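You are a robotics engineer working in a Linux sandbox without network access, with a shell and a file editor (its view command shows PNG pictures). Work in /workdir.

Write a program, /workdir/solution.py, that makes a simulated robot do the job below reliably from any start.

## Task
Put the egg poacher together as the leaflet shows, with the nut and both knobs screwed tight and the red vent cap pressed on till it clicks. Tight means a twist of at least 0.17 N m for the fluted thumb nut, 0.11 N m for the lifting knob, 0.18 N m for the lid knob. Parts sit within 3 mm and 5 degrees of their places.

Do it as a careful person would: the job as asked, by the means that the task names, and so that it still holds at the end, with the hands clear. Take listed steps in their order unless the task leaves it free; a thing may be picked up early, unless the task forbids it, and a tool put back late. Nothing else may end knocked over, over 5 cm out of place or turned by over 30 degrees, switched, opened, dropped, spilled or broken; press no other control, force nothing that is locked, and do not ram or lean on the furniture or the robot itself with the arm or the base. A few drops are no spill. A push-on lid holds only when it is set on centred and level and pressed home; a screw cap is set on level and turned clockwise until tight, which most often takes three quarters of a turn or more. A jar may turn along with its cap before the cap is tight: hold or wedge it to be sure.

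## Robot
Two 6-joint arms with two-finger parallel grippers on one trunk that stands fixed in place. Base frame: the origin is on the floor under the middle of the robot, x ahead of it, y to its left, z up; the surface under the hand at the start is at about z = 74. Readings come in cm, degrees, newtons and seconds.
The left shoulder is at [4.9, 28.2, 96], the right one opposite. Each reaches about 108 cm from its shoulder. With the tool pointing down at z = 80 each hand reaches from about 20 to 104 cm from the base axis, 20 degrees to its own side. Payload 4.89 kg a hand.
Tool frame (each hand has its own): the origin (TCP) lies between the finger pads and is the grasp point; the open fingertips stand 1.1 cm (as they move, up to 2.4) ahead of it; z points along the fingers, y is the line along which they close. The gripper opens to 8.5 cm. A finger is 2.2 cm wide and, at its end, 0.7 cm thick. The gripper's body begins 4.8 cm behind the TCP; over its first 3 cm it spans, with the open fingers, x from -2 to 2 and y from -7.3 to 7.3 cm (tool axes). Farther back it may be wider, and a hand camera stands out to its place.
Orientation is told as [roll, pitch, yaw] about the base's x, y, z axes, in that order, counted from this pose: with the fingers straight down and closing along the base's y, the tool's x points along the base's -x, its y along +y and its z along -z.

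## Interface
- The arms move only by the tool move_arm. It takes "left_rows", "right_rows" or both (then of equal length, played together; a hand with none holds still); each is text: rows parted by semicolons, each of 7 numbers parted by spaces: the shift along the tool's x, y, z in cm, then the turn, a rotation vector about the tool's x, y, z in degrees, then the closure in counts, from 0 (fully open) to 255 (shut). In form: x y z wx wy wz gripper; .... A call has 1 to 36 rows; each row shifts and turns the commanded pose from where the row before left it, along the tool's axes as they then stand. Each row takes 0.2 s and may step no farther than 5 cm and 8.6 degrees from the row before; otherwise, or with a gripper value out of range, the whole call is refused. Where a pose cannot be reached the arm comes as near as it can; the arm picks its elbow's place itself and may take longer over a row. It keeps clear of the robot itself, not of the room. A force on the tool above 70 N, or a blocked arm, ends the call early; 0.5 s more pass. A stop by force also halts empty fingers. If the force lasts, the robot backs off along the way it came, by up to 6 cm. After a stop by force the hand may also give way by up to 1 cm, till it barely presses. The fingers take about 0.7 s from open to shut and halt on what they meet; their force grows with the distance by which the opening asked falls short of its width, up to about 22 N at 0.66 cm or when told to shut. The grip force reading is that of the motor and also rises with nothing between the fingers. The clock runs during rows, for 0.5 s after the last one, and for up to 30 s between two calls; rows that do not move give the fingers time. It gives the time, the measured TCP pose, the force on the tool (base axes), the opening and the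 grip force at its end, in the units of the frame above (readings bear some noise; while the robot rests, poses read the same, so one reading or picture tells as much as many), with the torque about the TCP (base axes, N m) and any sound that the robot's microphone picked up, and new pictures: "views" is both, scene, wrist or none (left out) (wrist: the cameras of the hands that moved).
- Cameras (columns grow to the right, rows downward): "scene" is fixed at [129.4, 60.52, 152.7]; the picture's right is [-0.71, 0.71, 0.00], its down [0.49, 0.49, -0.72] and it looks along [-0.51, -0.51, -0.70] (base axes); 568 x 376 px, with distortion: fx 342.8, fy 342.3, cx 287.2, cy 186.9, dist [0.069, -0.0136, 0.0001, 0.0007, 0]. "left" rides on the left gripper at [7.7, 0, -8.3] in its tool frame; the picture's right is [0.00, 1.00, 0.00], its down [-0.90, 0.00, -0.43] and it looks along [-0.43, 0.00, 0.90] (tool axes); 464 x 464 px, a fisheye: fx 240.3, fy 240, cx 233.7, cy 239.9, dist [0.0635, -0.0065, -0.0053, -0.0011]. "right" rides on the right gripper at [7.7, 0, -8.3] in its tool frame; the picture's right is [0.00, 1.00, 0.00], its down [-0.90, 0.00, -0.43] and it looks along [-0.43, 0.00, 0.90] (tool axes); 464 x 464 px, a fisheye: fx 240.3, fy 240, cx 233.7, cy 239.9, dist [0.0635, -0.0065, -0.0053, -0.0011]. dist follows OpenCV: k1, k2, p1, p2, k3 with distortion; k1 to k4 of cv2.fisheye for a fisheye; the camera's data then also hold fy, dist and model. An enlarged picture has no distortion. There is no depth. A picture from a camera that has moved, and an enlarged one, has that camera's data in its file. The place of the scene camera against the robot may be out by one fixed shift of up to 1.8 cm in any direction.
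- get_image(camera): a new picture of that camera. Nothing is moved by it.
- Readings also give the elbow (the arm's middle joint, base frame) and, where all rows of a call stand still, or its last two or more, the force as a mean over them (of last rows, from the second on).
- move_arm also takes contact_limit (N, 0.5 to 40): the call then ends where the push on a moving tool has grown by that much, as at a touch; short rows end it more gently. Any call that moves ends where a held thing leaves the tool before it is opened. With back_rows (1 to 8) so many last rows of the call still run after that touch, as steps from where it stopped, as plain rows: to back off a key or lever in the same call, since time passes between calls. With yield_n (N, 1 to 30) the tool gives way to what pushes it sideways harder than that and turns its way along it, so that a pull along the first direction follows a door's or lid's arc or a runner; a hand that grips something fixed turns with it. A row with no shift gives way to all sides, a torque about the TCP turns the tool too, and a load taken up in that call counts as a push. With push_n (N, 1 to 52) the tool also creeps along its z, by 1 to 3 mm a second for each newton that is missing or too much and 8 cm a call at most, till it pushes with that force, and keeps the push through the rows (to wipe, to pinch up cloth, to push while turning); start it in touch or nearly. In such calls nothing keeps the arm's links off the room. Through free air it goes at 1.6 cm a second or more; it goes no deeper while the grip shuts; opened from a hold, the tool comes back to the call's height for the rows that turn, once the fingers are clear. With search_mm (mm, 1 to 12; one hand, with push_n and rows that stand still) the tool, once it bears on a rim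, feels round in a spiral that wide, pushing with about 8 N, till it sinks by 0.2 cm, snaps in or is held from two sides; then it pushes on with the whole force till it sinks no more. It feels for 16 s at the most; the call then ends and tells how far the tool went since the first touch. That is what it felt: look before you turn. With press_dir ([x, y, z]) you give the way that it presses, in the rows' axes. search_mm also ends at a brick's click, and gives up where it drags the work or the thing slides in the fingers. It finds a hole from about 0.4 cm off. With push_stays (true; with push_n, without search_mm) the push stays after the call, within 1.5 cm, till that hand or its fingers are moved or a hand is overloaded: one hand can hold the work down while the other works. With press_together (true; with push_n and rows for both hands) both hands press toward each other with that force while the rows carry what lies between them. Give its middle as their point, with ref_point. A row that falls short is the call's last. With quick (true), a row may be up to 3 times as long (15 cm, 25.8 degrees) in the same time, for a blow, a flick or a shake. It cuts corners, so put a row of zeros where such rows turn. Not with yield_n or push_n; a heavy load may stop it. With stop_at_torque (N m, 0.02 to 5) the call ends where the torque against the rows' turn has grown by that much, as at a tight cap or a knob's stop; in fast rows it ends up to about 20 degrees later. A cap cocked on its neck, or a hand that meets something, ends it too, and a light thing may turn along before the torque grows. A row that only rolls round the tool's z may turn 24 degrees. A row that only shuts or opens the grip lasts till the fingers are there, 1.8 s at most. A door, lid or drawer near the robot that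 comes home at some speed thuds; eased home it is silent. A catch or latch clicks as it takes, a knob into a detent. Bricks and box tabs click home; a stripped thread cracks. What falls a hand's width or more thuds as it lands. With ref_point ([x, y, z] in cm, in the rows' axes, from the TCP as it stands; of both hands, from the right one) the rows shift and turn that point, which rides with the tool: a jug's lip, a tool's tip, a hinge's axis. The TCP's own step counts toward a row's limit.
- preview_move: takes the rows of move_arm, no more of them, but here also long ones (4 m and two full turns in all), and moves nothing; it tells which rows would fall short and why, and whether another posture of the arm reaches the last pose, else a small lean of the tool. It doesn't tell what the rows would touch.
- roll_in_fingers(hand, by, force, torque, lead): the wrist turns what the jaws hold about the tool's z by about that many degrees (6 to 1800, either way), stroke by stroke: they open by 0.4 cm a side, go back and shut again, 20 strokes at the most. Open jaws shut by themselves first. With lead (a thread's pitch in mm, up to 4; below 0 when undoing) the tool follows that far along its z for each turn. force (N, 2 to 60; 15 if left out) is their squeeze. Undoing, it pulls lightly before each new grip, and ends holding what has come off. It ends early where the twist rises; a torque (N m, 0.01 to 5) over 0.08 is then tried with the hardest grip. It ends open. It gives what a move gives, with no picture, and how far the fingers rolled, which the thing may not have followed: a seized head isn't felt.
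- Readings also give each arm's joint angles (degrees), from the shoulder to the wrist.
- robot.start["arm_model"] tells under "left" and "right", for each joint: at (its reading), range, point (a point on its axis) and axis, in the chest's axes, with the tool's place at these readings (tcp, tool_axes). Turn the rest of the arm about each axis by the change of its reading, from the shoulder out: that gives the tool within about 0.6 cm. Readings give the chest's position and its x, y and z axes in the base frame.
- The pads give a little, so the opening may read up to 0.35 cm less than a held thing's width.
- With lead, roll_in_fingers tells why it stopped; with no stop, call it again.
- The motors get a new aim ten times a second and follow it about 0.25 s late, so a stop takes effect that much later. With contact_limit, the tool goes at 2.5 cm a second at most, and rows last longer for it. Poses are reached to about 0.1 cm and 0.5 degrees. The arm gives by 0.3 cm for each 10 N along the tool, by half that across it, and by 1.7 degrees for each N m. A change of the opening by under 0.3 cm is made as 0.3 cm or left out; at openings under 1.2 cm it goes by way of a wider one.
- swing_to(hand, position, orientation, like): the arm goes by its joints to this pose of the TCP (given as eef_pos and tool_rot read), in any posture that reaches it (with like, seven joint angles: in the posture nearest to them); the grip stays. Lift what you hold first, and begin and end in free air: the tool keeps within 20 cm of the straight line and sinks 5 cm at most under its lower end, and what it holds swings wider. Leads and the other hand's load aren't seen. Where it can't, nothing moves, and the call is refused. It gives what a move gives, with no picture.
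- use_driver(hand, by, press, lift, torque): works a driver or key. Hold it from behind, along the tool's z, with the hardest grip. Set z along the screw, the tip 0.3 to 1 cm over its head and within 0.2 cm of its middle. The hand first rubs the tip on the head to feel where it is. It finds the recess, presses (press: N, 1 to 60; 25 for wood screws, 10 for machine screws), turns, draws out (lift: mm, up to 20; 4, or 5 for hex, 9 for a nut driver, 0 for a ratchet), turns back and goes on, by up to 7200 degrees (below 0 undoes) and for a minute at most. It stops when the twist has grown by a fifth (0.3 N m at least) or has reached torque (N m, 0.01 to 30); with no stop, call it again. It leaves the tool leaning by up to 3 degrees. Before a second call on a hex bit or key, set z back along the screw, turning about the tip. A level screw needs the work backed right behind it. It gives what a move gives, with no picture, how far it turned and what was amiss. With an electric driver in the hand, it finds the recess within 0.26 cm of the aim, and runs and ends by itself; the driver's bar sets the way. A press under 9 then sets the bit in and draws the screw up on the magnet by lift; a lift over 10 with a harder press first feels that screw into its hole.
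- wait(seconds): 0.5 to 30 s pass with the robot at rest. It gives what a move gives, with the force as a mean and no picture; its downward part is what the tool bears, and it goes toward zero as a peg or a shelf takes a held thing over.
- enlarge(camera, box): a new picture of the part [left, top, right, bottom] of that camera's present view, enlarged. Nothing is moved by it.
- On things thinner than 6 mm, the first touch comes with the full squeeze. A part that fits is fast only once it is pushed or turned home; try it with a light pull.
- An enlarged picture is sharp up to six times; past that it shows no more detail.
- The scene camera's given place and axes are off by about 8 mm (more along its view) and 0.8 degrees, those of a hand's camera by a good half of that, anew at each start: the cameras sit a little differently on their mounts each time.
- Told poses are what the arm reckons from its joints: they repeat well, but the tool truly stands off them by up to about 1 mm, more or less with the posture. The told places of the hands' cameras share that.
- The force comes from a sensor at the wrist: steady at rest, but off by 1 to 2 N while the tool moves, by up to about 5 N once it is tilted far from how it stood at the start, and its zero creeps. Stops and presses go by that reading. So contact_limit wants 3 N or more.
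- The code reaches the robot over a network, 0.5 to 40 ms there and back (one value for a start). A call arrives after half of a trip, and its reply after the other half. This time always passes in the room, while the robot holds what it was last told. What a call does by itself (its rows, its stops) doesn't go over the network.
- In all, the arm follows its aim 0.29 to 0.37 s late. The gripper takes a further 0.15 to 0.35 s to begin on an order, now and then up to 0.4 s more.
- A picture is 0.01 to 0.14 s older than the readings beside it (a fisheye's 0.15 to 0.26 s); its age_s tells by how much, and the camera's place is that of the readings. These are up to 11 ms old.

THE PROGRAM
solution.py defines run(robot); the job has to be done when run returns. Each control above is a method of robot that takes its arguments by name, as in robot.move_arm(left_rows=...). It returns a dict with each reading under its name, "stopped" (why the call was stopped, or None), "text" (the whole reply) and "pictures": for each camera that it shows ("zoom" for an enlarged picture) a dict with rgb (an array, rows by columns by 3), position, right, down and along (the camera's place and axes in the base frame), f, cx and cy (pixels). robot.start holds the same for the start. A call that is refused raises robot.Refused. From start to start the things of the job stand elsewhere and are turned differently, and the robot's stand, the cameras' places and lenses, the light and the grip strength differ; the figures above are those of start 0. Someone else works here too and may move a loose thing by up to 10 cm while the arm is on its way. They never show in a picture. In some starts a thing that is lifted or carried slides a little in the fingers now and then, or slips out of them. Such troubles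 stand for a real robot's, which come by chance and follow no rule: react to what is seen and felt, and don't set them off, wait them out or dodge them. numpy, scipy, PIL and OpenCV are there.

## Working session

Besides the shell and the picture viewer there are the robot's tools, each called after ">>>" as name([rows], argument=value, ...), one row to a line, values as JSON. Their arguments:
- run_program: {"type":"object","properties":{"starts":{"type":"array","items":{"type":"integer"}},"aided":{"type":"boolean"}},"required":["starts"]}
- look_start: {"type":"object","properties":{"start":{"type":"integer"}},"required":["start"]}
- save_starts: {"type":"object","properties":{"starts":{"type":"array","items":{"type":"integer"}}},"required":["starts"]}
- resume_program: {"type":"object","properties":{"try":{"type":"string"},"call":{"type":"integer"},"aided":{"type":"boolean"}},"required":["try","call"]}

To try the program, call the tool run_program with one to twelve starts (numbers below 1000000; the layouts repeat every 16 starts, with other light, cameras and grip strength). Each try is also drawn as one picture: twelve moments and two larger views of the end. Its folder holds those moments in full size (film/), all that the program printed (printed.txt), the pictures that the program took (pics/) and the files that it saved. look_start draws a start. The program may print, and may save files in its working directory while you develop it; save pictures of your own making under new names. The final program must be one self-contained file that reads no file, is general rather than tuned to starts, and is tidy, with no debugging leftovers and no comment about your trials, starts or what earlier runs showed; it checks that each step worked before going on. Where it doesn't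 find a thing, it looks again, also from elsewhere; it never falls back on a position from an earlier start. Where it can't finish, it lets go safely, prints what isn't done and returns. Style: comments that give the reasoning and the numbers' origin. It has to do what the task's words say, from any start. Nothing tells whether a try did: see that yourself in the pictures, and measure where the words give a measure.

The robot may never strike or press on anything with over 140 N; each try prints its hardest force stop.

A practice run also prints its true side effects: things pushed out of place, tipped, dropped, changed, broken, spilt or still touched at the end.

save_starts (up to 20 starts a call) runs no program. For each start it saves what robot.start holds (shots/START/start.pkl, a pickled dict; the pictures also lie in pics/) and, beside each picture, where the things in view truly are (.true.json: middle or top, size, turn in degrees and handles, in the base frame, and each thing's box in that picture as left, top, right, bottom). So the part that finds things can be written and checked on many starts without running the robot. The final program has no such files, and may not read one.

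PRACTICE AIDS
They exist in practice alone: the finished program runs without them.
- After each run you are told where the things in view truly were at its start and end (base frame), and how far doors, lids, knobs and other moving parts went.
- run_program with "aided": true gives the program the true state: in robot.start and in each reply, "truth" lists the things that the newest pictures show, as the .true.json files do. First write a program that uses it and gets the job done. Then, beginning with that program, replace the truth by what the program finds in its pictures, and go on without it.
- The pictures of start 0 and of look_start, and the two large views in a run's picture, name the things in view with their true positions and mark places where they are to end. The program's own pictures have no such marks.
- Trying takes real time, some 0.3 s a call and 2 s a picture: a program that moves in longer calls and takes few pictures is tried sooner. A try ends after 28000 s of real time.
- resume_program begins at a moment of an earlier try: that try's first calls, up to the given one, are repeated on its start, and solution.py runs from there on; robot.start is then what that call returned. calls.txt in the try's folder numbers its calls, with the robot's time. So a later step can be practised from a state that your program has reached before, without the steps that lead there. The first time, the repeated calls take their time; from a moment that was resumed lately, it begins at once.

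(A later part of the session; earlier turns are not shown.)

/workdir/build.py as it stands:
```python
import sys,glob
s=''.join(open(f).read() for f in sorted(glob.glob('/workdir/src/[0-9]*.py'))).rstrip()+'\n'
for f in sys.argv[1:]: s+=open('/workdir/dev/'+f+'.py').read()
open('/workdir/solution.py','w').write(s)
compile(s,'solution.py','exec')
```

>>> run_program(starts=[176,177,178,179,180,181,182,183,184,185,186,187])

```text
start 176: the program ran to its end; ended at 1774 s after 857 calls; force stops 0; side effects: none; picture: runs/076_start176/film.png
truly, at the start (base frame, cm): poacher pan middle [79.6, 0.1, 77.5], turned 95.0 degrees; pan handle middle [99.6, 29.5, 74.8], turned 104.0 degrees; three-armed trivet middle [54.4, 38.7, 76.9], turned -8.0 degrees; cup plate middle [54.9, -39.3, 74.9], turned -82.0 degrees; poaching cup middle [63.6, -4.1, 76.4], turned -2.0 degrees; poaching cup middle [82.0, 24.0, 76.4], turned -59.0 degrees; poaching cup middle [75.7, 37.6, 76.4], turned 1.0 degrees; poaching cup middle [91.2, 49.1, 76.4], turned -158.0 degrees; poacher lid middle [97.4, -27.1, 77.4], turned -101.0 degrees; finger guard middle [68.6, -19.4, 74.6], turned -118.0 degrees; fluted thumb nut middle [73.6, 17.3, 75.2], turned 156.0 degrees; lifting knob middle [100.4, 10.5, 75.2], turned -27.0 degrees; lid knob middle [81.4, -26.5, 75.5], turned -168.0 degrees; vent cap middle [71.9, 24.3, 74.8], turned 58.0 degrees; leaflet middle [49.1, -1.0, 87.3], turned 90.0 degrees
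truly, at the end (base frame, cm): poacher pan middle [79.7, 0.2, 77.5], turned 94.0 degrees; pan handle middle [78.6, 16.2, 79.4], turned 94.0 degrees; three-armed trivet middle [80.7, -0.8, 77.4], turned -26.0 degrees; cup plate middle [79.9, -2.6, 78.6], turned -86.0 degrees; poaching cup middle [83.8, -6.0, 77.8], turned -41.0 degrees; poaching cup middle [76.4, -6.5, 77.8], turned -131.0 degrees; poaching cup middle [83.3, 1.3, 77.8], turned 49.0 degrees; poaching cup middle [76.0, 0.9, 77.8], turned 139.0 degrees; poacher lid middle [79.9, -2.7, 83.7], turned 94.0 degrees; finger guard middle [79.9, -2.8, 85.8], turned -115.0 degrees; fluted thumb nut middle [79.0, 10.9, 81.4], turned 137.0 degrees; lifting knob middle [79.9, -2.6, 80.8], turned 8.0 degrees; lid knob middle [79.9, -2.7, 87.9], turned 56.0 degrees; vent cap middle [85.9, -2.4, 84.2], turned 46.0 degrees
Trying again, since the plate has slid in the fingers.
Trying again, since the plate has slipped out of the fingers.
Trying again, since the lid has slid in the fingers.
Trying again, since the lid has slid in the fingers.
Trying again, since the lid knob is not where it was.
The egg poacher is put together.

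start 177: the program ran to its end; ended at 1418 s after 723 calls; force stops 0; side effects: none; picture: runs/076_start177/film.png
truly, at the start (base frame, cm): poacher pan middle [69.0, 2.8, 77.5], turned 90.0 degrees; pan handle middle [82.5, 28.3, 74.8], turned -26.0 degrees; three-armed trivet middle [40.6, 35.6, 76.9], turned 91.0 degrees; cup plate middle [53.3, -34.4, 74.9], turned -77.0 degrees; poaching cup middle [66.1, 19.5, 76.4], turned -180.0 degrees; poaching cup middle [63.5, 32.4, 76.4], turned -81.0 degrees; poaching cup middle [71.1, 48.9, 76.4], turned -65.0 degrees; poaching cup middle [52.1, 52.3, 76.4], turned 41.0 degrees; poacher lid middle [83.3, -25.4, 77.4], turned -49.0 degrees; finger guard middle [59.7, -16.2, 74.6], turned 89.0 degrees; fluted thumb nut middle [88.3, 13.0, 75.2], turned 138.0 degrees; lifting knob middle [82.5, 40.1, 75.2], turned -172.0 degrees; lid knob middle [71.1, -45.3, 75.5], turned -76.0 degrees; vent cap middle [72.3, 37.1, 74.8], turned 174.0 degrees; leaflet middle [40.4, 2.5, 87.3], turned 92.0 degrees
truly, at the end (base frame, cm): poacher pan middle [69.0, 2.8, 77.5], turned 90.0 degrees; pan handle middle [69.1, 18.8, 79.4], turned 90.0 degrees; three-armed trivet middle [67.0, 0.0, 77.4], turned 89.0 degrees; cup plate middle [69.0, 0.0, 78.6], turned -91.0 degrees; poaching cup middle [65.3, 3.6, 77.8], turned 136.0 degrees; poaching cup middle [65.1, -3.7, 77.8], turned -137.0 degrees; poaching cup middle [72.8, 3.6, 77.8], turned 45.0 degrees; poaching cup middle [72.6, -3.9, 77.8], turned -45.0 degrees; poacher lid middle [69.2, -0.1, 83.7], turned 90.0 degrees; finger guard middle [69.1, -0.1, 85.8], turned 83.0 degrees; fluted thumb nut middle [69.1, 13.6, 81.4], turned 141.0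 degrees; lifting knob middle [69.0, 0.0, 80.8], turned -174.0 degrees; lid knob middle [69.2, -0.1, 87.9], turned -34.0 degrees; vent cap middle [75.2, -0.1, 84.2], turned 158.0 degrees
Trying again, since the nut has slid in the fingers.
Trying again, since the lid has slid in the fingers.
Trying again, since the lid needs another grip.
Trying again, since the lid needs another grip.
The egg poacher is put together.

start 178: the program ran to its end; ended at 1662 s after 787 calls; force stops 0; side effects: none; picture: runs/076_start178/film.png
truly, at the start (base frame, cm): poacher pan middle [84.0, -7.2, 77.5], turned 90.0 degrees; pan handle middle [93.3, 18.4, 74.8], turned 81.0 degrees; three-armed trivet middle [59.8, 34.4, 76.9], turned 36.0 degrees; cup plate middle [59.8, -49.6, 74.9], turned 2.0 degrees; poaching cup middle [71.8, 3.7, 76.4], turned 169.0 degrees; poaching cup middle [107.1, 12.6, 76.4], turned 153.0 degrees; poaching cup middle [80.5, 23.6, 76.4], turned -163.0 degrees; poaching cup middle [85.8, 45.6, 76.4], turned 56.0 degrees; poacher lid middle [94.7, -38.0, 77.4], turned -104.0 degrees; finger guard middle [71.8, -30.0, 74.6], turned 153.0 degrees; fluted thumb nut middle [79.7, 12.6, 75.2], turned -29.0 degrees; lifting knob middle [68.6, 15.5, 75.2], turned -127.0 degrees; lid knob middle [78.4, -42.4, 75.5], turned 12.0 degrees; vent cap middle [97.0, -7.1, 74.8], turned 41.0 degrees; leaflet middle [54.8, -3.1, 87.3], turned 91.0 degrees
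truly, at the end (base frame, cm): poacher pan middle [84.0, -7.1, 77.5], turned 90.0 degrees; pan handle middle [84.0, 8.9, 79.4], turned 90.0 degrees; cup plate middle [84.0, -9.9, 78.6], turned -1.0 degrees; poaching cup middle [87.6, -13.5, 77.8], turned -45.0 degrees; poaching cup middle [80.4, -13.5, 77.8], turned -136.0 degrees; poaching cup middle [80.5, -6.1, 77.8], turned 136.0 degrees; poaching cup middle [87.7, -6.1, 77.8], turned 42.0 degrees; poacher lid middle [84.1, -9.9, 83.7], turned 90.0 degrees; finger guard middle [84.1, -9.9, 85.8], turned 165.0 degrees; fluted thumb nut middle [84.0, 3.7, 81.4], turned -37.0 degrees; lifting knob middle [83.9, -9.8, 80.8], turned -148.0 degrees; lid knob middle [84.1, -9.9, 87.9], turned 30.0 degrees; vent cap middle [90.1, -9.9, 84.2], turned 68.0 degrees
Trying again, since the trivet is not where it was.
Trying again, since the lifting knob has slid in the fingers.
Trying again, since the vent cap is not where it was.
Trying again, since the vent cap is not where it was.
The egg poacher is put together.

start 179: the program ran to its end; ended at 1371 s after 657 calls; force stops 0; side effects: none; picture: runs/076_start179/film.png
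truly, at the start (base frame, cm): poacher pan middle [74.0, -2.2, 77.5], turned 90.0 degrees; pan handle middle [74.6, 22.1, 74.8], turned -96.0 degrees; three-armed trivet middle [49.5, 37.1, 76.9], turned 50.0 degrees; cup plate middle [48.9, -39.0, 74.9], turned 92.0 degrees; poaching cup middle [61.2, 9.0, 76.4], turned 149.0 degrees; poaching cup middle [82.0, 23.2, 76.4], turned -179.0 degrees; poaching cup middle [99.5, 22.3, 76.4], turned -179.0 degrees; poaching cup middle [62.8, 20.3, 76.4], turned -166.0 degrees; poacher lid middle [85.1, -31.3, 77.4], turned -9.0 degrees; finger guard middle [66.3, -23.9, 74.6], turned 58.0 degrees; fluted thumb nut middle [81.5, 16.1, 75.2], turned -133.0 degrees; lifting knob middle [87.3, 7.2, 75.2], turned 140.0 degrees; lid knob middle [80.6, -49.0, 75.5], turned 111.0 degrees; vent cap middle [91.7, 8.3, 74.8], turned -4.0 degrees; leaflet middle [44.1, -1.0, 87.3], turned 90.0 degrees
truly, at the end (base frame, cm): poacher pan middle [74.0, -2.1, 77.5], turned 89.0 degrees; pan handle middle [74.4, 13.9, 79.4], turned 89.0 degrees; three-armed trivet middle [74.9, -3.3, 77.4], turned -31.0 degrees; cup plate middle [73.9, -4.9, 78.6], turned 89.0 degrees; poaching cup middle [77.7, -1.3, 77.8], turned 43.0 degrees; poaching cup middle [70.3, -1.1, 77.8], turned 134.0 degrees; poaching cup middle [77.5, -8.5, 77.8], turned -47.0 degrees; poaching cup middle [70.2, -8.4, 77.8], turned -137.0 degrees; poacher lid middle [74.0, -5.1, 83.7], turned 89.0 degrees; finger guard middle [74.0, -5.0, 85.8], turned 86.0 degrees; fluted thumb nut middle [74.2, 8.7, 81.4], turned -88.0 degrees; lifting knob middle [73.9, -5.0, 80.8], turned -180.0 degrees; lid knob middle [74.0, -5.1, 87.9], turned 150.0 degrees; vent cap middle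 [80.0, -5.2, 84.2], turned -6.0 degrees
Trying again, since the handle has slid in the fingers.
Trying again, since the lid has slipped out of the fingers.
The egg poacher is put together.

start 180: the program ran to its end; ended at 1444 s after 788 calls; force stops 0; side effects: none; picture: runs/076_start180/film.png
truly, at the start (base frame, cm): poacher pan middle [69.0, 7.8, 77.5], turned 90.0 degrees; pan handle middle [80.1, 32.7, 74.8], turned 71.0 degrees; three-armed trivet middle [44.6, 50.2, 76.9], turned 155.0 degrees; cup plate middle [42.7, -29.6, 74.9], turned -124.0 degrees; poaching cup middle [58.8, 26.3, 76.4], turned 134.0 degrees; poaching cup middle [69.1, 25.6, 76.4], turned 92.0 degrees; poaching cup middle [60.8, 41.1, 76.4], turned -98.0 degrees; poaching cup middle [74.4, 49.0, 76.4], turned 25.0 degrees; poacher lid middle [72.5, -19.5, 77.4], turned -30.0 degrees; finger guard middle [62.7, -10.5, 74.6], turned 63.0 degrees; fluted thumb nut middle [88.2, 9.7, 75.2], turned 10.0 degrees; lifting knob middle [66.6, 54.1, 75.2], turned 76.0 degrees; lid knob middle [69.6, -37.5, 75.5], turned -137.0 degrees; vent cap middle [88.5, 0.3, 74.8], turned -129.0 degrees; leaflet middle [40.8, 7.3, 87.3], turned 90.0 degrees
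truly, at the end (base frame, cm): poacher pan middle [69.0, 7.9, 77.5], turned 90.0 degrees; pan handle middle [69.1, 23.9, 79.4], turned 90.0 degrees; three-armed trivet middle [66.9, 5.1, 77.4], turned 91.0 degrees; cup plate middle [69.0, 5.0, 78.6], turned -90.0 degrees; poaching cup middle [72.7, 8.8, 77.8], turned 45.0 degrees; poaching cup middle [65.3, 8.7, 77.8], turned 135.0 degrees; poaching cup middle [72.7, 1.4, 77.8], turned -45.0 degrees; poaching cup middle [65.4, 1.4, 77.8], turned -135.0 degrees; poacher lid middle [69.1, 5.0, 83.7], turned 90.0 degrees; finger guard middle [69.0, 5.0, 85.8], turned 100.0 degrees; fluted thumb nut middle [69.1, 18.7, 81.4], turned 5.0 degrees; lifting knob middle [68.9, 5.1, 80.8], turned 65.0 degrees; lid knob middle [69.1, 5.0, 87.9], turned -75.0 degrees; vent cap middle [75.1, 5.1, 84.2], turned -158.0 degrees
Trying again, since the cup is not where it was.
Trying again, since the cup has slipped out of the fingers.
Trying again, since the lid has slipped out of the fingers.
The egg poacher is put together.

start 181: the program ran to its end; ended at 1453 s after 732 calls; force stops 0; side effects: none; picture: runs/076_start181/film.png
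truly, at the start (base frame, cm): poacher pan middle [79.0, 2.8, 77.5], turned 90.0 degrees; pan handle middle [90.4, 13.4, 74.8], turned 95.0 degrees; three-armed trivet middle [52.8, 40.3, 76.9], turned 168.0 degrees; cup plate middle [52.8, -33.7, 74.9], turned 90.0 degrees; poaching cup middle [66.4, 18.2, 76.4], turned 168.0 degrees; poaching cup middle [81.8, 21.8, 76.4], turned 8.0 degrees; poaching cup middle [79.6, 49.9, 76.4], turned -145.0 degrees; poaching cup middle [100.4, 29.3, 76.4], turned 51.0 degrees; poacher lid middle [86.5, -25.7, 77.4], turned -30.0 degrees; finger guard middle [64.4, -15.2, 74.6], turned 85.0 degrees; fluted thumb nut middle [101.1, 44.1, 75.2], turned -48.0 degrees; lifting knob middle [84.1, 33.9, 75.2], turned -161.0 degrees; lid knob middle [78.0, -47.1, 75.5], turned 80.0 degrees; vent cap middle [64.7, 4.2, 74.8], turned -38.0 degrees; leaflet middle [49.1, 4.0, 87.3], turned 90.0 degrees
truly, at the end (base frame, cm): poacher pan middle [78.9, 2.7, 77.5], turned 88.0 degrees; pan handle middle [79.4, 18.7, 79.4], turned 88.0 degrees; three-armed trivet middle [76.8, -0.1, 77.4], turned 88.0 degrees; cup plate middle [78.8, -0.1, 78.6], turned 88.0 degrees; poaching cup middle [82.4, -3.9, 77.8], turned -46.0 degrees; poaching cup middle [82.7, 3.4, 77.8], turned 44.0 degrees; poaching cup middle [75.2, 3.7, 77.8], turned 134.0 degrees; poaching cup middle [75.1, -3.8, 77.8], turned -137.0 degrees; poacher lid middle [78.8, 0.0, 83.7], turned 89.0 degrees; finger guard middle [78.8, 0.0, 85.8], turned 72.0 degrees; fluted thumb nut middle [79.2, 13.4, 81.4], turned -46.0 degrees; lifting knob middle [78.8, -0.1, 80.8], turned -116.0 degrees; lid knob middle [78.8, 0.0, 87.9], turned 107.0 degrees; vent cap middle [84.8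, -0.1, 84.2], turned -27.0 degrees
Trying again, since the vent cap has slid in the fingers.
The egg poacher is put together.

start 182: the program ran to its end; ended at 1316 s after 648 calls; force stops 0; side effects: none; picture: runs/076_start182/film.png
truly, at the start (base frame, cm): poacher pan middle [76.2, -7.1, 77.5], turned 94.0 degrees; pan handle middle [78.9, 17.1, 74.8], turned -77.0 degrees; three-armed trivet middle [60.2, 42.8, 76.9], turned -159.0 degrees; cup plate middle [55.1, -43.0, 74.9], turned 122.0 degrees; poaching cup middle [62.0, 4.0, 76.4], turned 160.0 degrees; poaching cup middle [93.0, 23.8, 76.4], turned 44.0 degrees; poaching cup middle [64.2, 18.7, 76.4], turned -134.0 degrees; poaching cup middle [90.4, 45.8, 76.4], turned 178.0 degrees; poacher lid middle [84.6, -33.2, 77.4], turned 1.0 degrees; finger guard middle [60.6, -13.1, 74.6], turned 92.0 degrees; fluted thumb nut middle [55.5, 22.1, 75.2], turned -32.0 degrees; lifting knob middle [84.6, 37.9, 75.2], turned -179.0 degrees; lid knob middle [78.6, -49.9, 75.5], turned 25.0 degrees; vent cap middle [98.9, -6.4, 74.8], turned -90.0 degrees; leaflet middle [46.0, -5.9, 87.3], turned 90.0 degrees
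truly, at the end (base frame, cm): poacher pan middle [76.2, -7.1, 77.5], turned 95.0 degrees; pan handle middle [74.7, 9.0, 79.4], turned 95.0 degrees; three-armed trivet middle [77.7, -11.6, 77.4], turned -144.0 degrees; cup plate middle [76.5, -10.0, 78.6], turned -174.0 degrees; poaching cup middle [79.8, -5.9, 77.8], turned 51.0 degrees; poaching cup middle [80.6, -13.3, 77.8], turned -39.0 degrees; poaching cup middle [73.2, -14.0, 77.8], turned -130.0 degrees; poaching cup middle [72.5, -6.6, 77.8], turned 131.0 degrees; poacher lid middle [76.4, -9.9, 83.7], turned 96.0 degrees; finger guard middle [76.4, -9.9, 85.8], turned 98.0 degrees; fluted thumb nut middle [75.2, 3.7, 81.4], turned -49.0 degrees; lifting knob middle [76.5, -9.9, 80.8], turned 171.0 degrees; lid knob middle [76.4, -9.9, 87.9], turned 72.0 degrees; vent cap middle [82.3, -9.3, 84.2], turned -114.0 degrees; churn paddle middle [60.0, 79.0, 75.5], turned 115.0 degrees
The egg poacher is put together.

start 183: the program ran to its end; ended at 1594 s after 783 calls; force stops 0; side effects: none; picture: runs/076_start183/film.png
truly, at the start (base frame, cm): poacher pan middle [84.0, 12.8, 77.5], turned 90.0 degrees; pan handle middle [76.4, 35.7, 74.8], turned -166.0 degrees; three-armed trivet middle [62.5, 53.5, 76.9], turned -92.0 degrees; cup plate middle [64.0, -23.4, 74.9], turned -42.0 degrees; poaching cup middle [71.2, 24.4, 76.4], turned 152.0 degrees; poaching cup middle [99.7, 17.1, 76.4], turned 155.0 degrees; poaching cup middle [84.0, 48.7, 76.4], turned 113.0 degrees; poaching cup middle [109.4, 29.8, 76.4], turned 145.0 degrees; poacher lid middle [94.3, -17.3, 77.4], turned -165.0 degrees; finger guard middle [69.1, 4.0, 74.6], turned 15.0 degrees; fluted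 thumb nut middle [84.0, 58.8, 75.2], turned 10.0 degrees; lifting knob middle [107.4, 47.9, 75.2], turned 41.0 degrees; lid knob middle [94.9, -34.4, 75.5], turned 152.0 degrees; vent cap middle [81.1, 27.9, 74.8], turned -109.0 degrees; leaflet middle [54.1, 14.0, 87.3], turned 90.0 degrees
truly, at the end (base frame, cm): poacher pan middle [84.0, 12.8, 77.5], turned 89.0 degrees; pan handle middle [84.2, 28.9, 79.4], turned 89.0 degrees; three-armed trivet middle [85.0, 8.4, 77.4], turned -149.0 degrees; cup plate middle [83.9, 10.1, 78.6], turned 0.0 degrees; poaching cup middle [80.2, 13.9, 77.8], turned 134.0 degrees; poaching cup middle [80.3, 6.5, 77.8], turned -138.0 degrees; poaching cup middle [87.6, 13.8, 77.8], turned 44.0 degrees; poaching cup middle [87.5, 6.5, 77.8], turned -46.0 degrees; poacher lid middle [84.0, 10.1, 83.7], turned 89.0 degrees; finger guard middle [84.0, 10.1, 85.8], turned 13.0 degrees; fluted thumb nut middle [84.1, 23.6, 81.4], turned -25.0 degrees; lifting knob middle [84.0, 10.1, 80.8], turned 23.0 degrees; lid knob middle [84.0, 10.1, 87.9], turned 175.0 degrees; vent cap middle [90.0, 10.0, 84.2], turned -128.0 degrees
Trying again, since the handle has slid in the fingers.
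Trying again, since the cup has slid in the fingers.
The egg poacher is put together.

start 184: the program ran to its end; ended at 1392 s after 704 calls; force stops 0; side effects: none; picture: runs/076_start184/film.png
truly, at the start (base frame, cm): poacher pan middle [56.3, 18.0, 77.5], turned 87.0 degrees; pan handle middle [62.9, 57.8, 74.8], turned -4.0 degrees; three-armed trivet middle [39.4, 55.8, 76.9], turned -156.0 degrees; cup plate middle [40.4, -17.1, 74.9], turned -113.0 degrees; poaching cup middle [65.3, 36.8, 76.4], turned 77.0 degrees; poaching cup middle [63.9, 48.0, 76.4], turned 130.0 degrees; poaching cup middle [87.5, 22.9, 76.4], turned 175.0 degrees; poaching cup middle [72.3, 68.9, 76.4], turned 103.0 degrees; poacher lid middle [73.2, -8.7, 77.4], turned -165.0 degrees; finger guard middle [49.4, -1.1, 74.6], turned 88.0 degrees; fluted thumb nut middle [77.4, 41.0, 75.2], turned -164.0 degrees; lifting knob middle [49.4, 36.3, 75.2], turned -72.0 degrees; lid knob middle [61.5, -25.2, 75.5], turned 74.0 degrees; vent cap middle [74.6, 12.3, 74.8], turned 149.0 degrees; leaflet middle [30.9, 20.8, 87.3], turned 90.0 degrees
truly, at the end (base frame, cm): poacher pan middle [64.5, 21.0, 77.5], turned 86.0 degrees; pan handle middle [65.7, 37.0, 79.4], turned 85.0 degrees; three-armed trivet middle [65.0, 16.3, 77.4], turned -153.0 degrees; cup plate middle [64.2, 18.2, 78.6], turned -94.0 degrees; poaching cup middle [67.6, 14.2, 77.8], turned -50.0 degrees; poaching cup middle [60.2, 14.8, 77.8], turned -139.0 degrees; poaching cup middle [60.8, 22.1, 77.8], turned 130.0 degrees; poaching cup middle [68.1, 21.4, 77.8], turned 40.0 degrees; poacher lid middle [64.4, 18.2, 83.7], turned 86.0 degrees; finger guard middle [64.4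, 18.2, 85.8], turned 96.0 degrees; fluted thumb nut middle [65.2, 31.8, 81.4], turned -166.0 degrees; lifting knob middle [64.1, 18.1, 80.8], turned -48.0 degrees; lid knob middle [64.4, 18.2, 87.9], turned 94.0 degrees; vent cap middle [70.4, 17.8, 84.2], turned 176.0 degrees
Trying again, since the handle has slid in the fingers.
Trying again, since the pan is not where it was.
The egg poacher is put together.

start 185: the program ran to its end; ended at 1854 s after 928 calls; force stops 0; side effects: none; picture: runs/076_start185/film.png
truly, at the start (base frame, cm): poacher pan middle [84.0, 12.8, 77.5], turned 90.0 degrees; pan handle middle [102.1, 22.1, 74.8], turned 60.0 degrees; three-armed trivet middle [58.1, 54.6, 76.9], turned -28.0 degrees; cup plate middle [57.0, -20.8, 74.9], turned -90.0 degrees; poaching cup middle [70.3, 26.2, 76.4], turned 165.0 degrees; poaching cup middle [85.4, 31.1, 76.4], turned -93.0 degrees; poaching cup middle [98.2, 43.9, 76.4], turned 61.0 degrees; poaching cup middle [76.1, 63.3, 76.4], turned 126.0 degrees; poacher lid middle [86.8, -15.7, 77.4], turned -25.0 degrees; finger guard middle [68.8, 3.6, 74.6], turned -117.0 degrees; fluted thumb nut middle [80.3, 41.1, 75.2], turned -125.0 degrees; lifting knob middle [97.7, 55.9, 75.2], turned 124.0 degrees; lid knob middle [77.7, -36.7, 75.5], turned -59.0 degrees; vent cap middle [101.1, 7.0, 74.8], turned -66.0 degrees; leaflet middle [54.1, 14.0, 87.3], turned 90.0 degrees
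truly, at the end (base frame, cm): poacher pan middle [85.2, 10.9, 77.5], turned 88.0 degrees; pan handle middle [85.8, 26.9, 79.4], turned 87.0 degrees; cup plate middle [85.0, 8.1, 78.6], turned -92.0 degrees; poaching cup middle [81.5, 11.9, 77.8], turned 132.0 degrees; poaching cup middle [81.2, 4.5, 77.8], turned -137.0 degrees; poaching cup middle [88.7, 4.2, 77.8], turned -48.0 degrees; poaching cup middle [88.8, 11.6, 77.8], turned 42.0 degrees; poacher lid middle [85.2, 8.0, 83.7], turned 88.0 degrees; finger guard middle [85.2, 8.0, 85.8], turned -118.0 degrees; fluted thumb nut middle [85.6, 21.7, 81.4], turned -150.0 degrees; lifting knob middle [85.0, 8.1, 80.8], turned 137.0 degrees; lid knob middle [85.2, 8.0, 87.9], turned -50.0 degrees; vent cap middle [91.2, 7.8, 84.2], turned -82.0 degrees
Trying again, since the pan is not where it was.
Trying again, since the hand met something.
Trying again, since the hand met something.
Trying again, since the left arm was stopped: the arm touched something.
Trying again, since the hand met something.
Trying again, since the left arm was stopped: the arm touched something.
Trying again, since the left arm was stopped: the arm touched something.
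The egg poacher is put together.

start 186: the program ran to its end; ended at 1643 s after 795 calls; force stops 0; side effects: none; picture: runs/076_start186/film.png
truly, at the start (base frame, cm): poacher pan middle [75.4, 2.2, 77.5], turned 86.0 degrees; pan handle middle [82.3, 28.0, 74.8], turned 88.0 degrees; three-armed trivet middle [55.5, 49.5, 76.9], turned 25.0 degrees; cup plate middle [57.8, -33.0, 74.9], turned 88.0 degrees; poaching cup middle [61.5, 11.4, 76.4], turned 165.0 degrees; poaching cup middle [101.4, 21.4, 76.4], turned 67.0 degrees; poaching cup middle [47.0, 33.3, 76.4], turned -28.0 degrees; poaching cup middle [62.8, 31.5, 76.4], turned 92.0 degrees; poacher lid middle [88.4, -25.2, 77.4], turned 167.0 degrees; finger guard middle [95.6, 0.1, 74.6], turned -89.0 degrees; fluted thumb nut middle [74.3, 32.6, 75.2], turned 108.0 degrees; lifting knob middle [91.5, 18.6, 75.2], turned 132.0 degrees; lid knob middle [70.8, -34.2, 75.5], turned 93.0 degrees; vent cap middle [74.8, 23.3, 74.8], turned -15.0 degrees; leaflet middle [44.1, 4.0, 87.3], turned 90.0 degrees
truly, at the end (base frame, cm): poacher pan middle [75.4, 2.1, 77.5], turned 86.0 degrees; pan handle middle [76.6, 18.2, 79.4], turned 85.0 degrees; cup plate middle [75.2, -0.7, 78.6], turned 85.0 degrees; poaching cup middle [71.9, 3.2, 77.8], turned 130.0 degrees; poaching cup middle [71.3, -4.0, 77.8], turned -140.0 degrees; poaching cup middle [78.6, -4.6, 77.8], turned -49.0 degrees; poaching cup middle [79.2, 2.6, 77.8], turned 41.0 degrees; poacher lid middle [75.2, -0.8, 83.7], turned 86.0 degrees; finger guard middle [75.2, -0.8, 85.8], turned 74.0 degrees; fluted thumb nut middle [76.2, 12.9, 81.4], turned 135.0 degrees; lifting knob middle [75.2, -0.7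, 80.8], turned -180.0 degrees; lid knob middle [75.2, -0.8, 87.9], turned 117.0 degrees; vent cap middle [81.2, -1.2, 84.2], turned -69.0 degrees
Trying again, since the lifting knob is not where it was.
Trying again, since the vent cap has slipped out of the fingers.
The egg poacher is put together.

start 187: the program ran to its end; ended at 1514 s after 770 calls; force stops 0; side effects: none; picture: runs/076_start187/film.png
truly, at the start (base frame, cm): poacher pan middle [78.6, -6.8, 77.5], turned -5.0 degrees; pan handle middle [79.4, 20.8, 74.8], turned 9.0 degrees; three-armed trivet middle [47.8, 28.3, 76.9], turned 89.0 degrees; cup plate middle [47.7, -39.6, 74.9], turned -14.0 degrees; poaching cup middle [58.1, 2.0, 76.4], turned 171.0 degrees; poaching cup middle [60.1, 13.3, 76.4], turned -179.0 degrees; poaching cup middle [87.1, 12.4, 76.4], turned 173.0 degrees; poaching cup middle [62.3, 41.9, 76.4], turned -96.0 degrees; poacher lid middle [79.5, -34.4, 77.4], turned -18.0 degrees; finger guard middle [60.7, -23.3, 74.6], turned 72.0 degrees; fluted thumb nut middle [71.5, 8.4, 75.2], turned -37.0 degrees; lifting knob middle [66.3, 32.6, 75.2], turned -143.0 degrees; lid knob middle [73.6, -52.8, 75.5], turned -146.0 degrees; vent cap middle [60.1, -15.4, 74.8], turned -73.0 degrees; leaflet middle [40.6, -5.3, 87.3], turned 91.0 degrees
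truly, at the end (base frame, cm): poacher pan middle [78.7, -6.8, 77.5], turned -5.0 degrees; pan handle middle [94.7, -8.1, 79.4], turned -4.0 degrees; three-armed trivet middle [74.0, -7.4, 77.4], turned 113.0 degrees; cup plate middle [75.8, -6.6, 78.6], turned -6.0 degrees; poaching cup middle [79.0, -10.5, 77.8], turned -50.0 degrees; poaching cup middle [71.7, -9.8, 77.8], turned -141.0 degrees; poaching cup middle [72.7, -2.6, 77.8], turned 129.0 degrees; poaching cup middle [80.1, -3.4, 77.8], turned 38.0 degrees; poacher lid middle [75.9, -6.5, 83.7], turned -7.0 degrees; finger guard middle [76.0, -6.6, 85.8], turned 97.0 degrees; fluted thumb nut middle [89.4, -7.7, 81.4], turned -103.0 degrees; lifting knob middle [75.9, -6.6, 80.8], turned -125.0 degrees; lid knob middle [75.9, -6.5, 87.9], turned -116.0 degrees; vent cap middle [75.1, -12.5, 84.2], turned -4.0 degrees; churn paddle middle [55.0, 79.0, 75.5], turned 115.0 degrees
Trying again, since the handle is not where it was.
Trying again, since the handle does not go in.
The egg poacher is put together.
```

```bash
cd /workdir; ls runs/076_start185 | head; wc -l runs/076_start185/calls.txt; head -5 runs/076_start185/calls.txt | cut -c1-300; grep -n -i "touch\|stop" runs/076_start185/calls.txt | cut -c1-260 | head -60
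```

```text
calls.txt
film
film.png
pics
printed.txt
solution.py
928 runs/076_start185/calls.txt
1 4.3 s move_arm
2 7.4 s move_arm
3 7.4 s get_image
4 7.5 s enlarge
5 8.2 s enlarge
```

View /workdir/runs/076_start185/film.png

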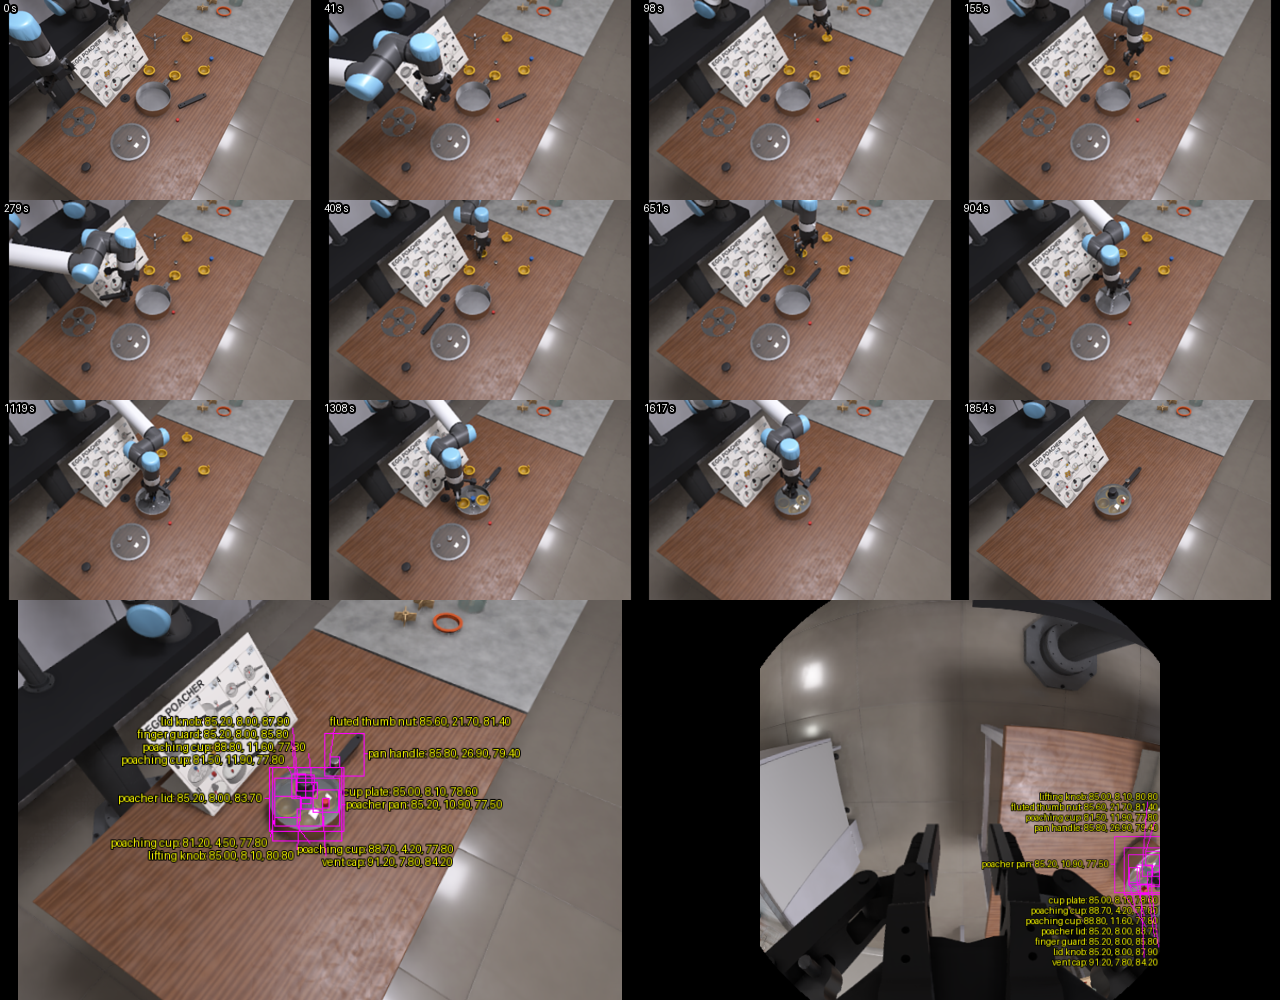

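```bash
cd /workdir; cp solution.py solution_final_076.py; cp -r src src_bak_ctx19; python3 build.py hook st tr; cat runs/076_start185/printed.txt
```

```text
Trying again, since the pan is not where it was.
Trying again, since the hand met something.
Trying again, since the hand met something.
Trying again, since the left arm was stopped: the arm touched something.
Trying again, since the hand met something.
Trying again, since the left arm was stopped: the arm touched something.
Trying again, since the left arm was stopped: the arm touched something.
The egg poacher is put together.
```

>>> run_program(starts=[185])

```text
start 185: the program ran to its end; ended at 1609 s after 809 calls; force stops 0; side effects: none; picture: runs/077_start185/film.png
truly, at the start (base frame, cm): poacher pan middle [84.0, 12.8, 77.5], turned 90.0 degrees; pan handle middle [102.1, 22.1, 74.8], turned 60.0 degrees; three-armed trivet middle [58.1, 54.6, 76.9], turned -28.0 degrees; cup plate middle [57.0, -20.8, 74.9], turned -90.0 degrees; poaching cup middle [70.3, 26.2, 76.4], turned 165.0 degrees; poaching cup middle [85.4, 31.1, 76.4], turned -93.0 degrees; poaching cup middle [98.2, 43.9, 76.4], turned 61.0 degrees; poaching cup middle [76.1, 63.3, 76.4], turned 126.0 degrees; poacher lid middle [86.8, -15.7, 77.4], turned -25.0 degrees; finger guard middle [68.8, 3.6, 74.6], turned -117.0 degrees; fluted thumb nut middle [80.3, 41.1, 75.2], turned -125.0 degrees; lifting knob middle [97.7, 55.9, 75.2], turned 124.0 degrees; lid knob middle [77.7, -36.7, 75.5], turned -59.0 degrees; vent cap middle [101.1, 7.0, 74.8], turned -66.0 degrees; leaflet middle [54.1, 14.0, 87.3], turned 90.0 degrees
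truly, at the end (base frame, cm): poacher pan middle [84.0, 12.8, 77.5], turned 90.0 degrees; pan handle middle [84.3, 28.8, 79.4], turned 88.0 degrees; three-armed trivet middle [85.0, 11.7, 77.4], turned -29.0 degrees; cup plate middle [84.0, 9.9, 78.6], turned -90.0 degrees; poaching cup middle [80.5, 13.6, 77.8], turned 133.0 degrees; poaching cup middle [80.3, 6.2, 77.8], turned -135.0 degrees; poaching cup middle [87.8, 6.1, 77.8], turned -45.0 degrees; poaching cup middle [87.8, 13.6, 77.8], turned 44.0 degrees; poacher lid middle [84.1, 9.9, 83.7], turned 89.0 degrees; finger guard middle [84.2, 9.9, 85.8], turned -103.0 degrees; fluted thumb nut middle [84.1, 23.6, 81.4], turned -114.0 degrees; lifting knob middle [84.0, 10.0, 80.8], turned 125.0 degrees; lid knob middle [84.1, 9.9, 87.9], turned -33.0 degrees; vent cap middle [90.1, 9.8, 84.2], turned -80.0 degrees
Trying again, since the cup is not where it was.
The egg poacher is put together.
```

```bash
cd /workdir; python3 build.py; cmp solution.py solution_final_076.py; ls runs/076_start185/pics | wc -l; ls runs/076_start185/pics | head -20; cat runs/076_start185/pics/$(ls runs/076_start185/pics | grep json | sed -n 20p); ls runs/076_start185/film; awk '{print $1,$2,$4}' runs/076_start185/calls.txt | sed -n 1,480p | awk '{k=$3; if(k=="enlarge")k="e"; if(k=="move_arm")k="M"; if(k=="get_image")k="g"; printf "%s:%s:%s ",$1,int($2),k} END{print ""}' | fold -w 200
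```

```text
556
000_left.json
000_left.png
000_right.json
000_right.png
000_scene.json
000_scene.png
004_left.json
004_left.png
005_zoom.json
005_zoom.png
006_zoom.json
006_zoom.png
007_zoom.json
007_zoom.png
008_zoom.json
008_zoom.png
009_zoom.json
009_zoom.png
010_zoom.json
010_zoom.png
{"position": [76.29, 11.99, 114.24], "right": [0.0, 1.0, 0.0002], "down": [0.9022, -0.0001, 0.4314], "along": [0.4314, 0.0002, -0.9022], "f": 965.8, "cx": -476.2, "cy": 150.9, "age_s": 0.253}00_0s.png
01_41s.png
02_98s.png
03_155s.png
04_279s.png
05_408s.png
06_651s.png
07_904s.png
08_1119s.png
09_1308s.png
10_1617s.png
11_1854s.png
1:4:M 2:7:M 3:7:g 4:7:e 5:8:e 6:8:e 7:9:e 8:9:e 9:10:e 10:10:e 11:10:e 12:10:e 13:10:e 14:14:M 15:14:g 16:14:e 17:14:e 18:15:e 19:16:e 20:16:e 21:17:e 22:17:e 23:17:e 24:17:e 25:17:e 26:17:e 27:18:e 2
8:21:M 29:21:g 30:22:e 31:22:e 32:23:e 33:23:e 34:23:e 35:26:M 36:26:g 37:27:e 38:27:e 39:27:e 40:31:M 41:35:M 42:35:g 43:35:e 44:36:e 45:37:e 46:37:e 47:37:e 48:37:e 49:41:M 50:41:g 51:41:e 52:42:e 5
3:46:M 54:46:g 55:46:e 56:47:e 57:47:e 58:51:M 59:51:g 60:51:e 61:58:M 62:58:e 63:64:M 64:64:e 65:69:M 66:69:e 67:73:M 68:73:e 69:76:M 70:76:e 71:82:M 72:87:M 73:87:e 74:90:M 75:90:e 76:94:M 77:94:e 7
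8:98:M 79:98:e 80:101:M 81:101:e 82:110:M 83:110:g 84:110:e 85:111:e 86:111:e 87:116:M 88:120:M 89:120:e 90:124:M 91:124:e 92:128:M 93:128:e 94:132:M 95:132:e 96:138:M 97:144:M 98:144:e 99:148:M 100:1
48:e 101:151:M 102:151:e 103:154:M 104:154:e 105:158:M 106:158:e 107:161:M 108:161:e 109:166:M 110:166:e 111:171:M 112:171:e 113:174:M 114:174:e 115:189:M 116:189:e 117:191:M 118:193:M 119:195:M 120:1
95:e 121:197:M 122:205:M 123:207:M 124:207:e 125:210:M 126:211:M 127:215:M 128:217:M 129:219:M 130:219:e 131:227:M 132:233:M 133:233:e 134:234:M 135:236:M 136:239:M 137:239:e 138:241:M 139:249:M 140:2
54:M 141:254:e 142:257:M 143:258:M 144:262:M 145:263:M 146:267:M 147:268:M 148:270:M 149:278:M 150:284:M 151:284:e 152:286:M 153:287:M 154:292:M 155:294:M 156:296:M 157:296:e 158:300:M 159:300:g 160:3
03:M 161:303:e 162:307:M 163:307:e 164:308:M 165:308:e 166:316:M 167:320:M 168:320:e 169:336:M 170:336:e 171:340:M 172:340:e 173:343:M 174:343:e 175:348:M 176:348:e 177:359:M 178:359:g 179:363:M 180:3
63:g 181:363:e 182:367:M 183:367:e 184:368:M 185:368:e 186:369:M 187:369:e 188:387:M 189:387:e 190:388:M 191:391:M 192:393:M 193:393:e 194:395:M 195:400:M 196:400:e 197:402:M 198:403:M 199:407:M 200:4
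10:M 201:412:M 202:412:e 203:418:M 204:418:e 205:420:M 206:422:M 207:425:M 208:425:e 209:427:M 210:435:M 211:437:M 212:437:e 213:437:e 214:437:e 215:442:M 216:442:e 217:445:M 218:446:M 219:450:M 220:4
52:M 221:454:M 222:458:M 223:458:g 224:459:e 225:460:e 226:460:e 227:464:M 228:464:g 229:464:e 230:465:e 231:467:e 232:468:e 233:469:e 234:475:M 235:475:e 236:480:M 237:480:e 238:488:M 239:489:M 240:4
89:e 241:509:M 242:509:e 243:510:M 244:513:M 245:515:M 246:515:e 247:517:M 248:523:M 249:523:e 250:526:M 251:527:M 252:528:M 253:533:M 254:534:M 255:539:M 256:540:M 257:542:M 258:548:M 259:548:e 260:5
50:M 261:551:M 262:555:M 263:557:M 264:560:M 265:560:e 266:565:M 267:565:g 268:565:e 269:566:e 270:570:M 271:570:e 272:576:M 273:583:M 274:583:e 275:584:M 276:584:e 277:611:M 278:615:M 279:616:e 280:6
17:M 281:619:M 282:622:M 283:622:e 284:624:M 285:630:M 286:630:e 287:630:e 288:630:e 289:632:M 290:634:M 291:635:M 292:642:M 293:644:M 294:646:M 295:651:M 296:651:e 297:651:e 298:651:e 299:655:M 300:6
55:e 301:656:M 302:658:M 303:660:M 304:660:e 305:663:M 306:667:M 307:667:e 308:667:e 309:667:e 310:667:e 311:668:M 312:670:M 313:672:M 314:677:M 315:678:M 316:680:M 317:680:M 318:682:M 319:687:M 320:6
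88:M 321:690:M 322:696:M 323:697:M 324:699:M 325:703:M 326:704:M 327:706:M 328:712:M 329:712:M 330:714:M 331:719:M 332:720:M 333:722:M 334:728:M 335:729:M 336:731:M 337:735:M 338:736:M 339:738:M 340:7
43:M 341:744:M 342:746:M 343:750:M 344:751:M 345:754:M 346:758:M 347:759:M 348:761:M 349:765:M 350:766:M 351:768:M 352:770:M 353:771:M 354:772:M 355:774:M 356:775:M 357:776:M 358:777:M 359:779:M 360:7
80:M 361:781:M 362:782:M 363:784:M 364:785:M 365:786:M 366:787:M 367:789:M 368:791:M 369:792:M 370:793:M 371:795:M 372:802:M 373:803:M 374:805:M 375:809:M 376:810:M 377:812:M 378:813:M 379:814:M 380:8
16:M 381:817:M 382:818:M 383:820:M 384:821:M 385:822:M 386:823:M 387:825:M 388:826:M 389:827:M 390:828:M 391:830:M 392:830:M 393:833:M 394:834:M 395:835:M 396:838:M 397:839:M 398:840:M 399:841:M 400:8
43:M 401:844:M 402:845:M 403:846:M 404:848:M 405:849:M 406:850:M 407:851:M 408:853:M 409:854:M 410:855:M 411:856:M 412:857:M 413:859:M 414:861:M 415:862:M 416:864:M 417:865:M 418:866:M 419:867:M 420:8
67:M 421:868:M 422:869:M 423:870:M 424:871:M 425:872:M 426:873:M 427:875:M 428:877:M 429:879:M 430:879:e 431:879:e 432:880:e 433:888:M 434:888:e 435:890:M 436:892:M 437:894:M 438:894:e 439:897:M 440:9
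04:M 441:904:e 442:904:e 443:904:e 444:905:M 445:906:M 446:914:M 447:916:M 448:918:M 449:921:M 450:921:e 451:921:e 452:922:e 453:926:M 454:927:M 455:929:M 456:932:M 457:933:M 458:934:M 459:936:M 460:9
38:M 461:940:M 462:943:M 463:943:e 464:943:e 465:943:e 466:949:M 467:949:e 468:950:M 469:951:M 470:954:M 471:956:M 472:956:e 473:958:M 474:963:M 475:963:e 476:963:e 477:963:e 478:965:M 479:966:M 480:9
74:M 
```

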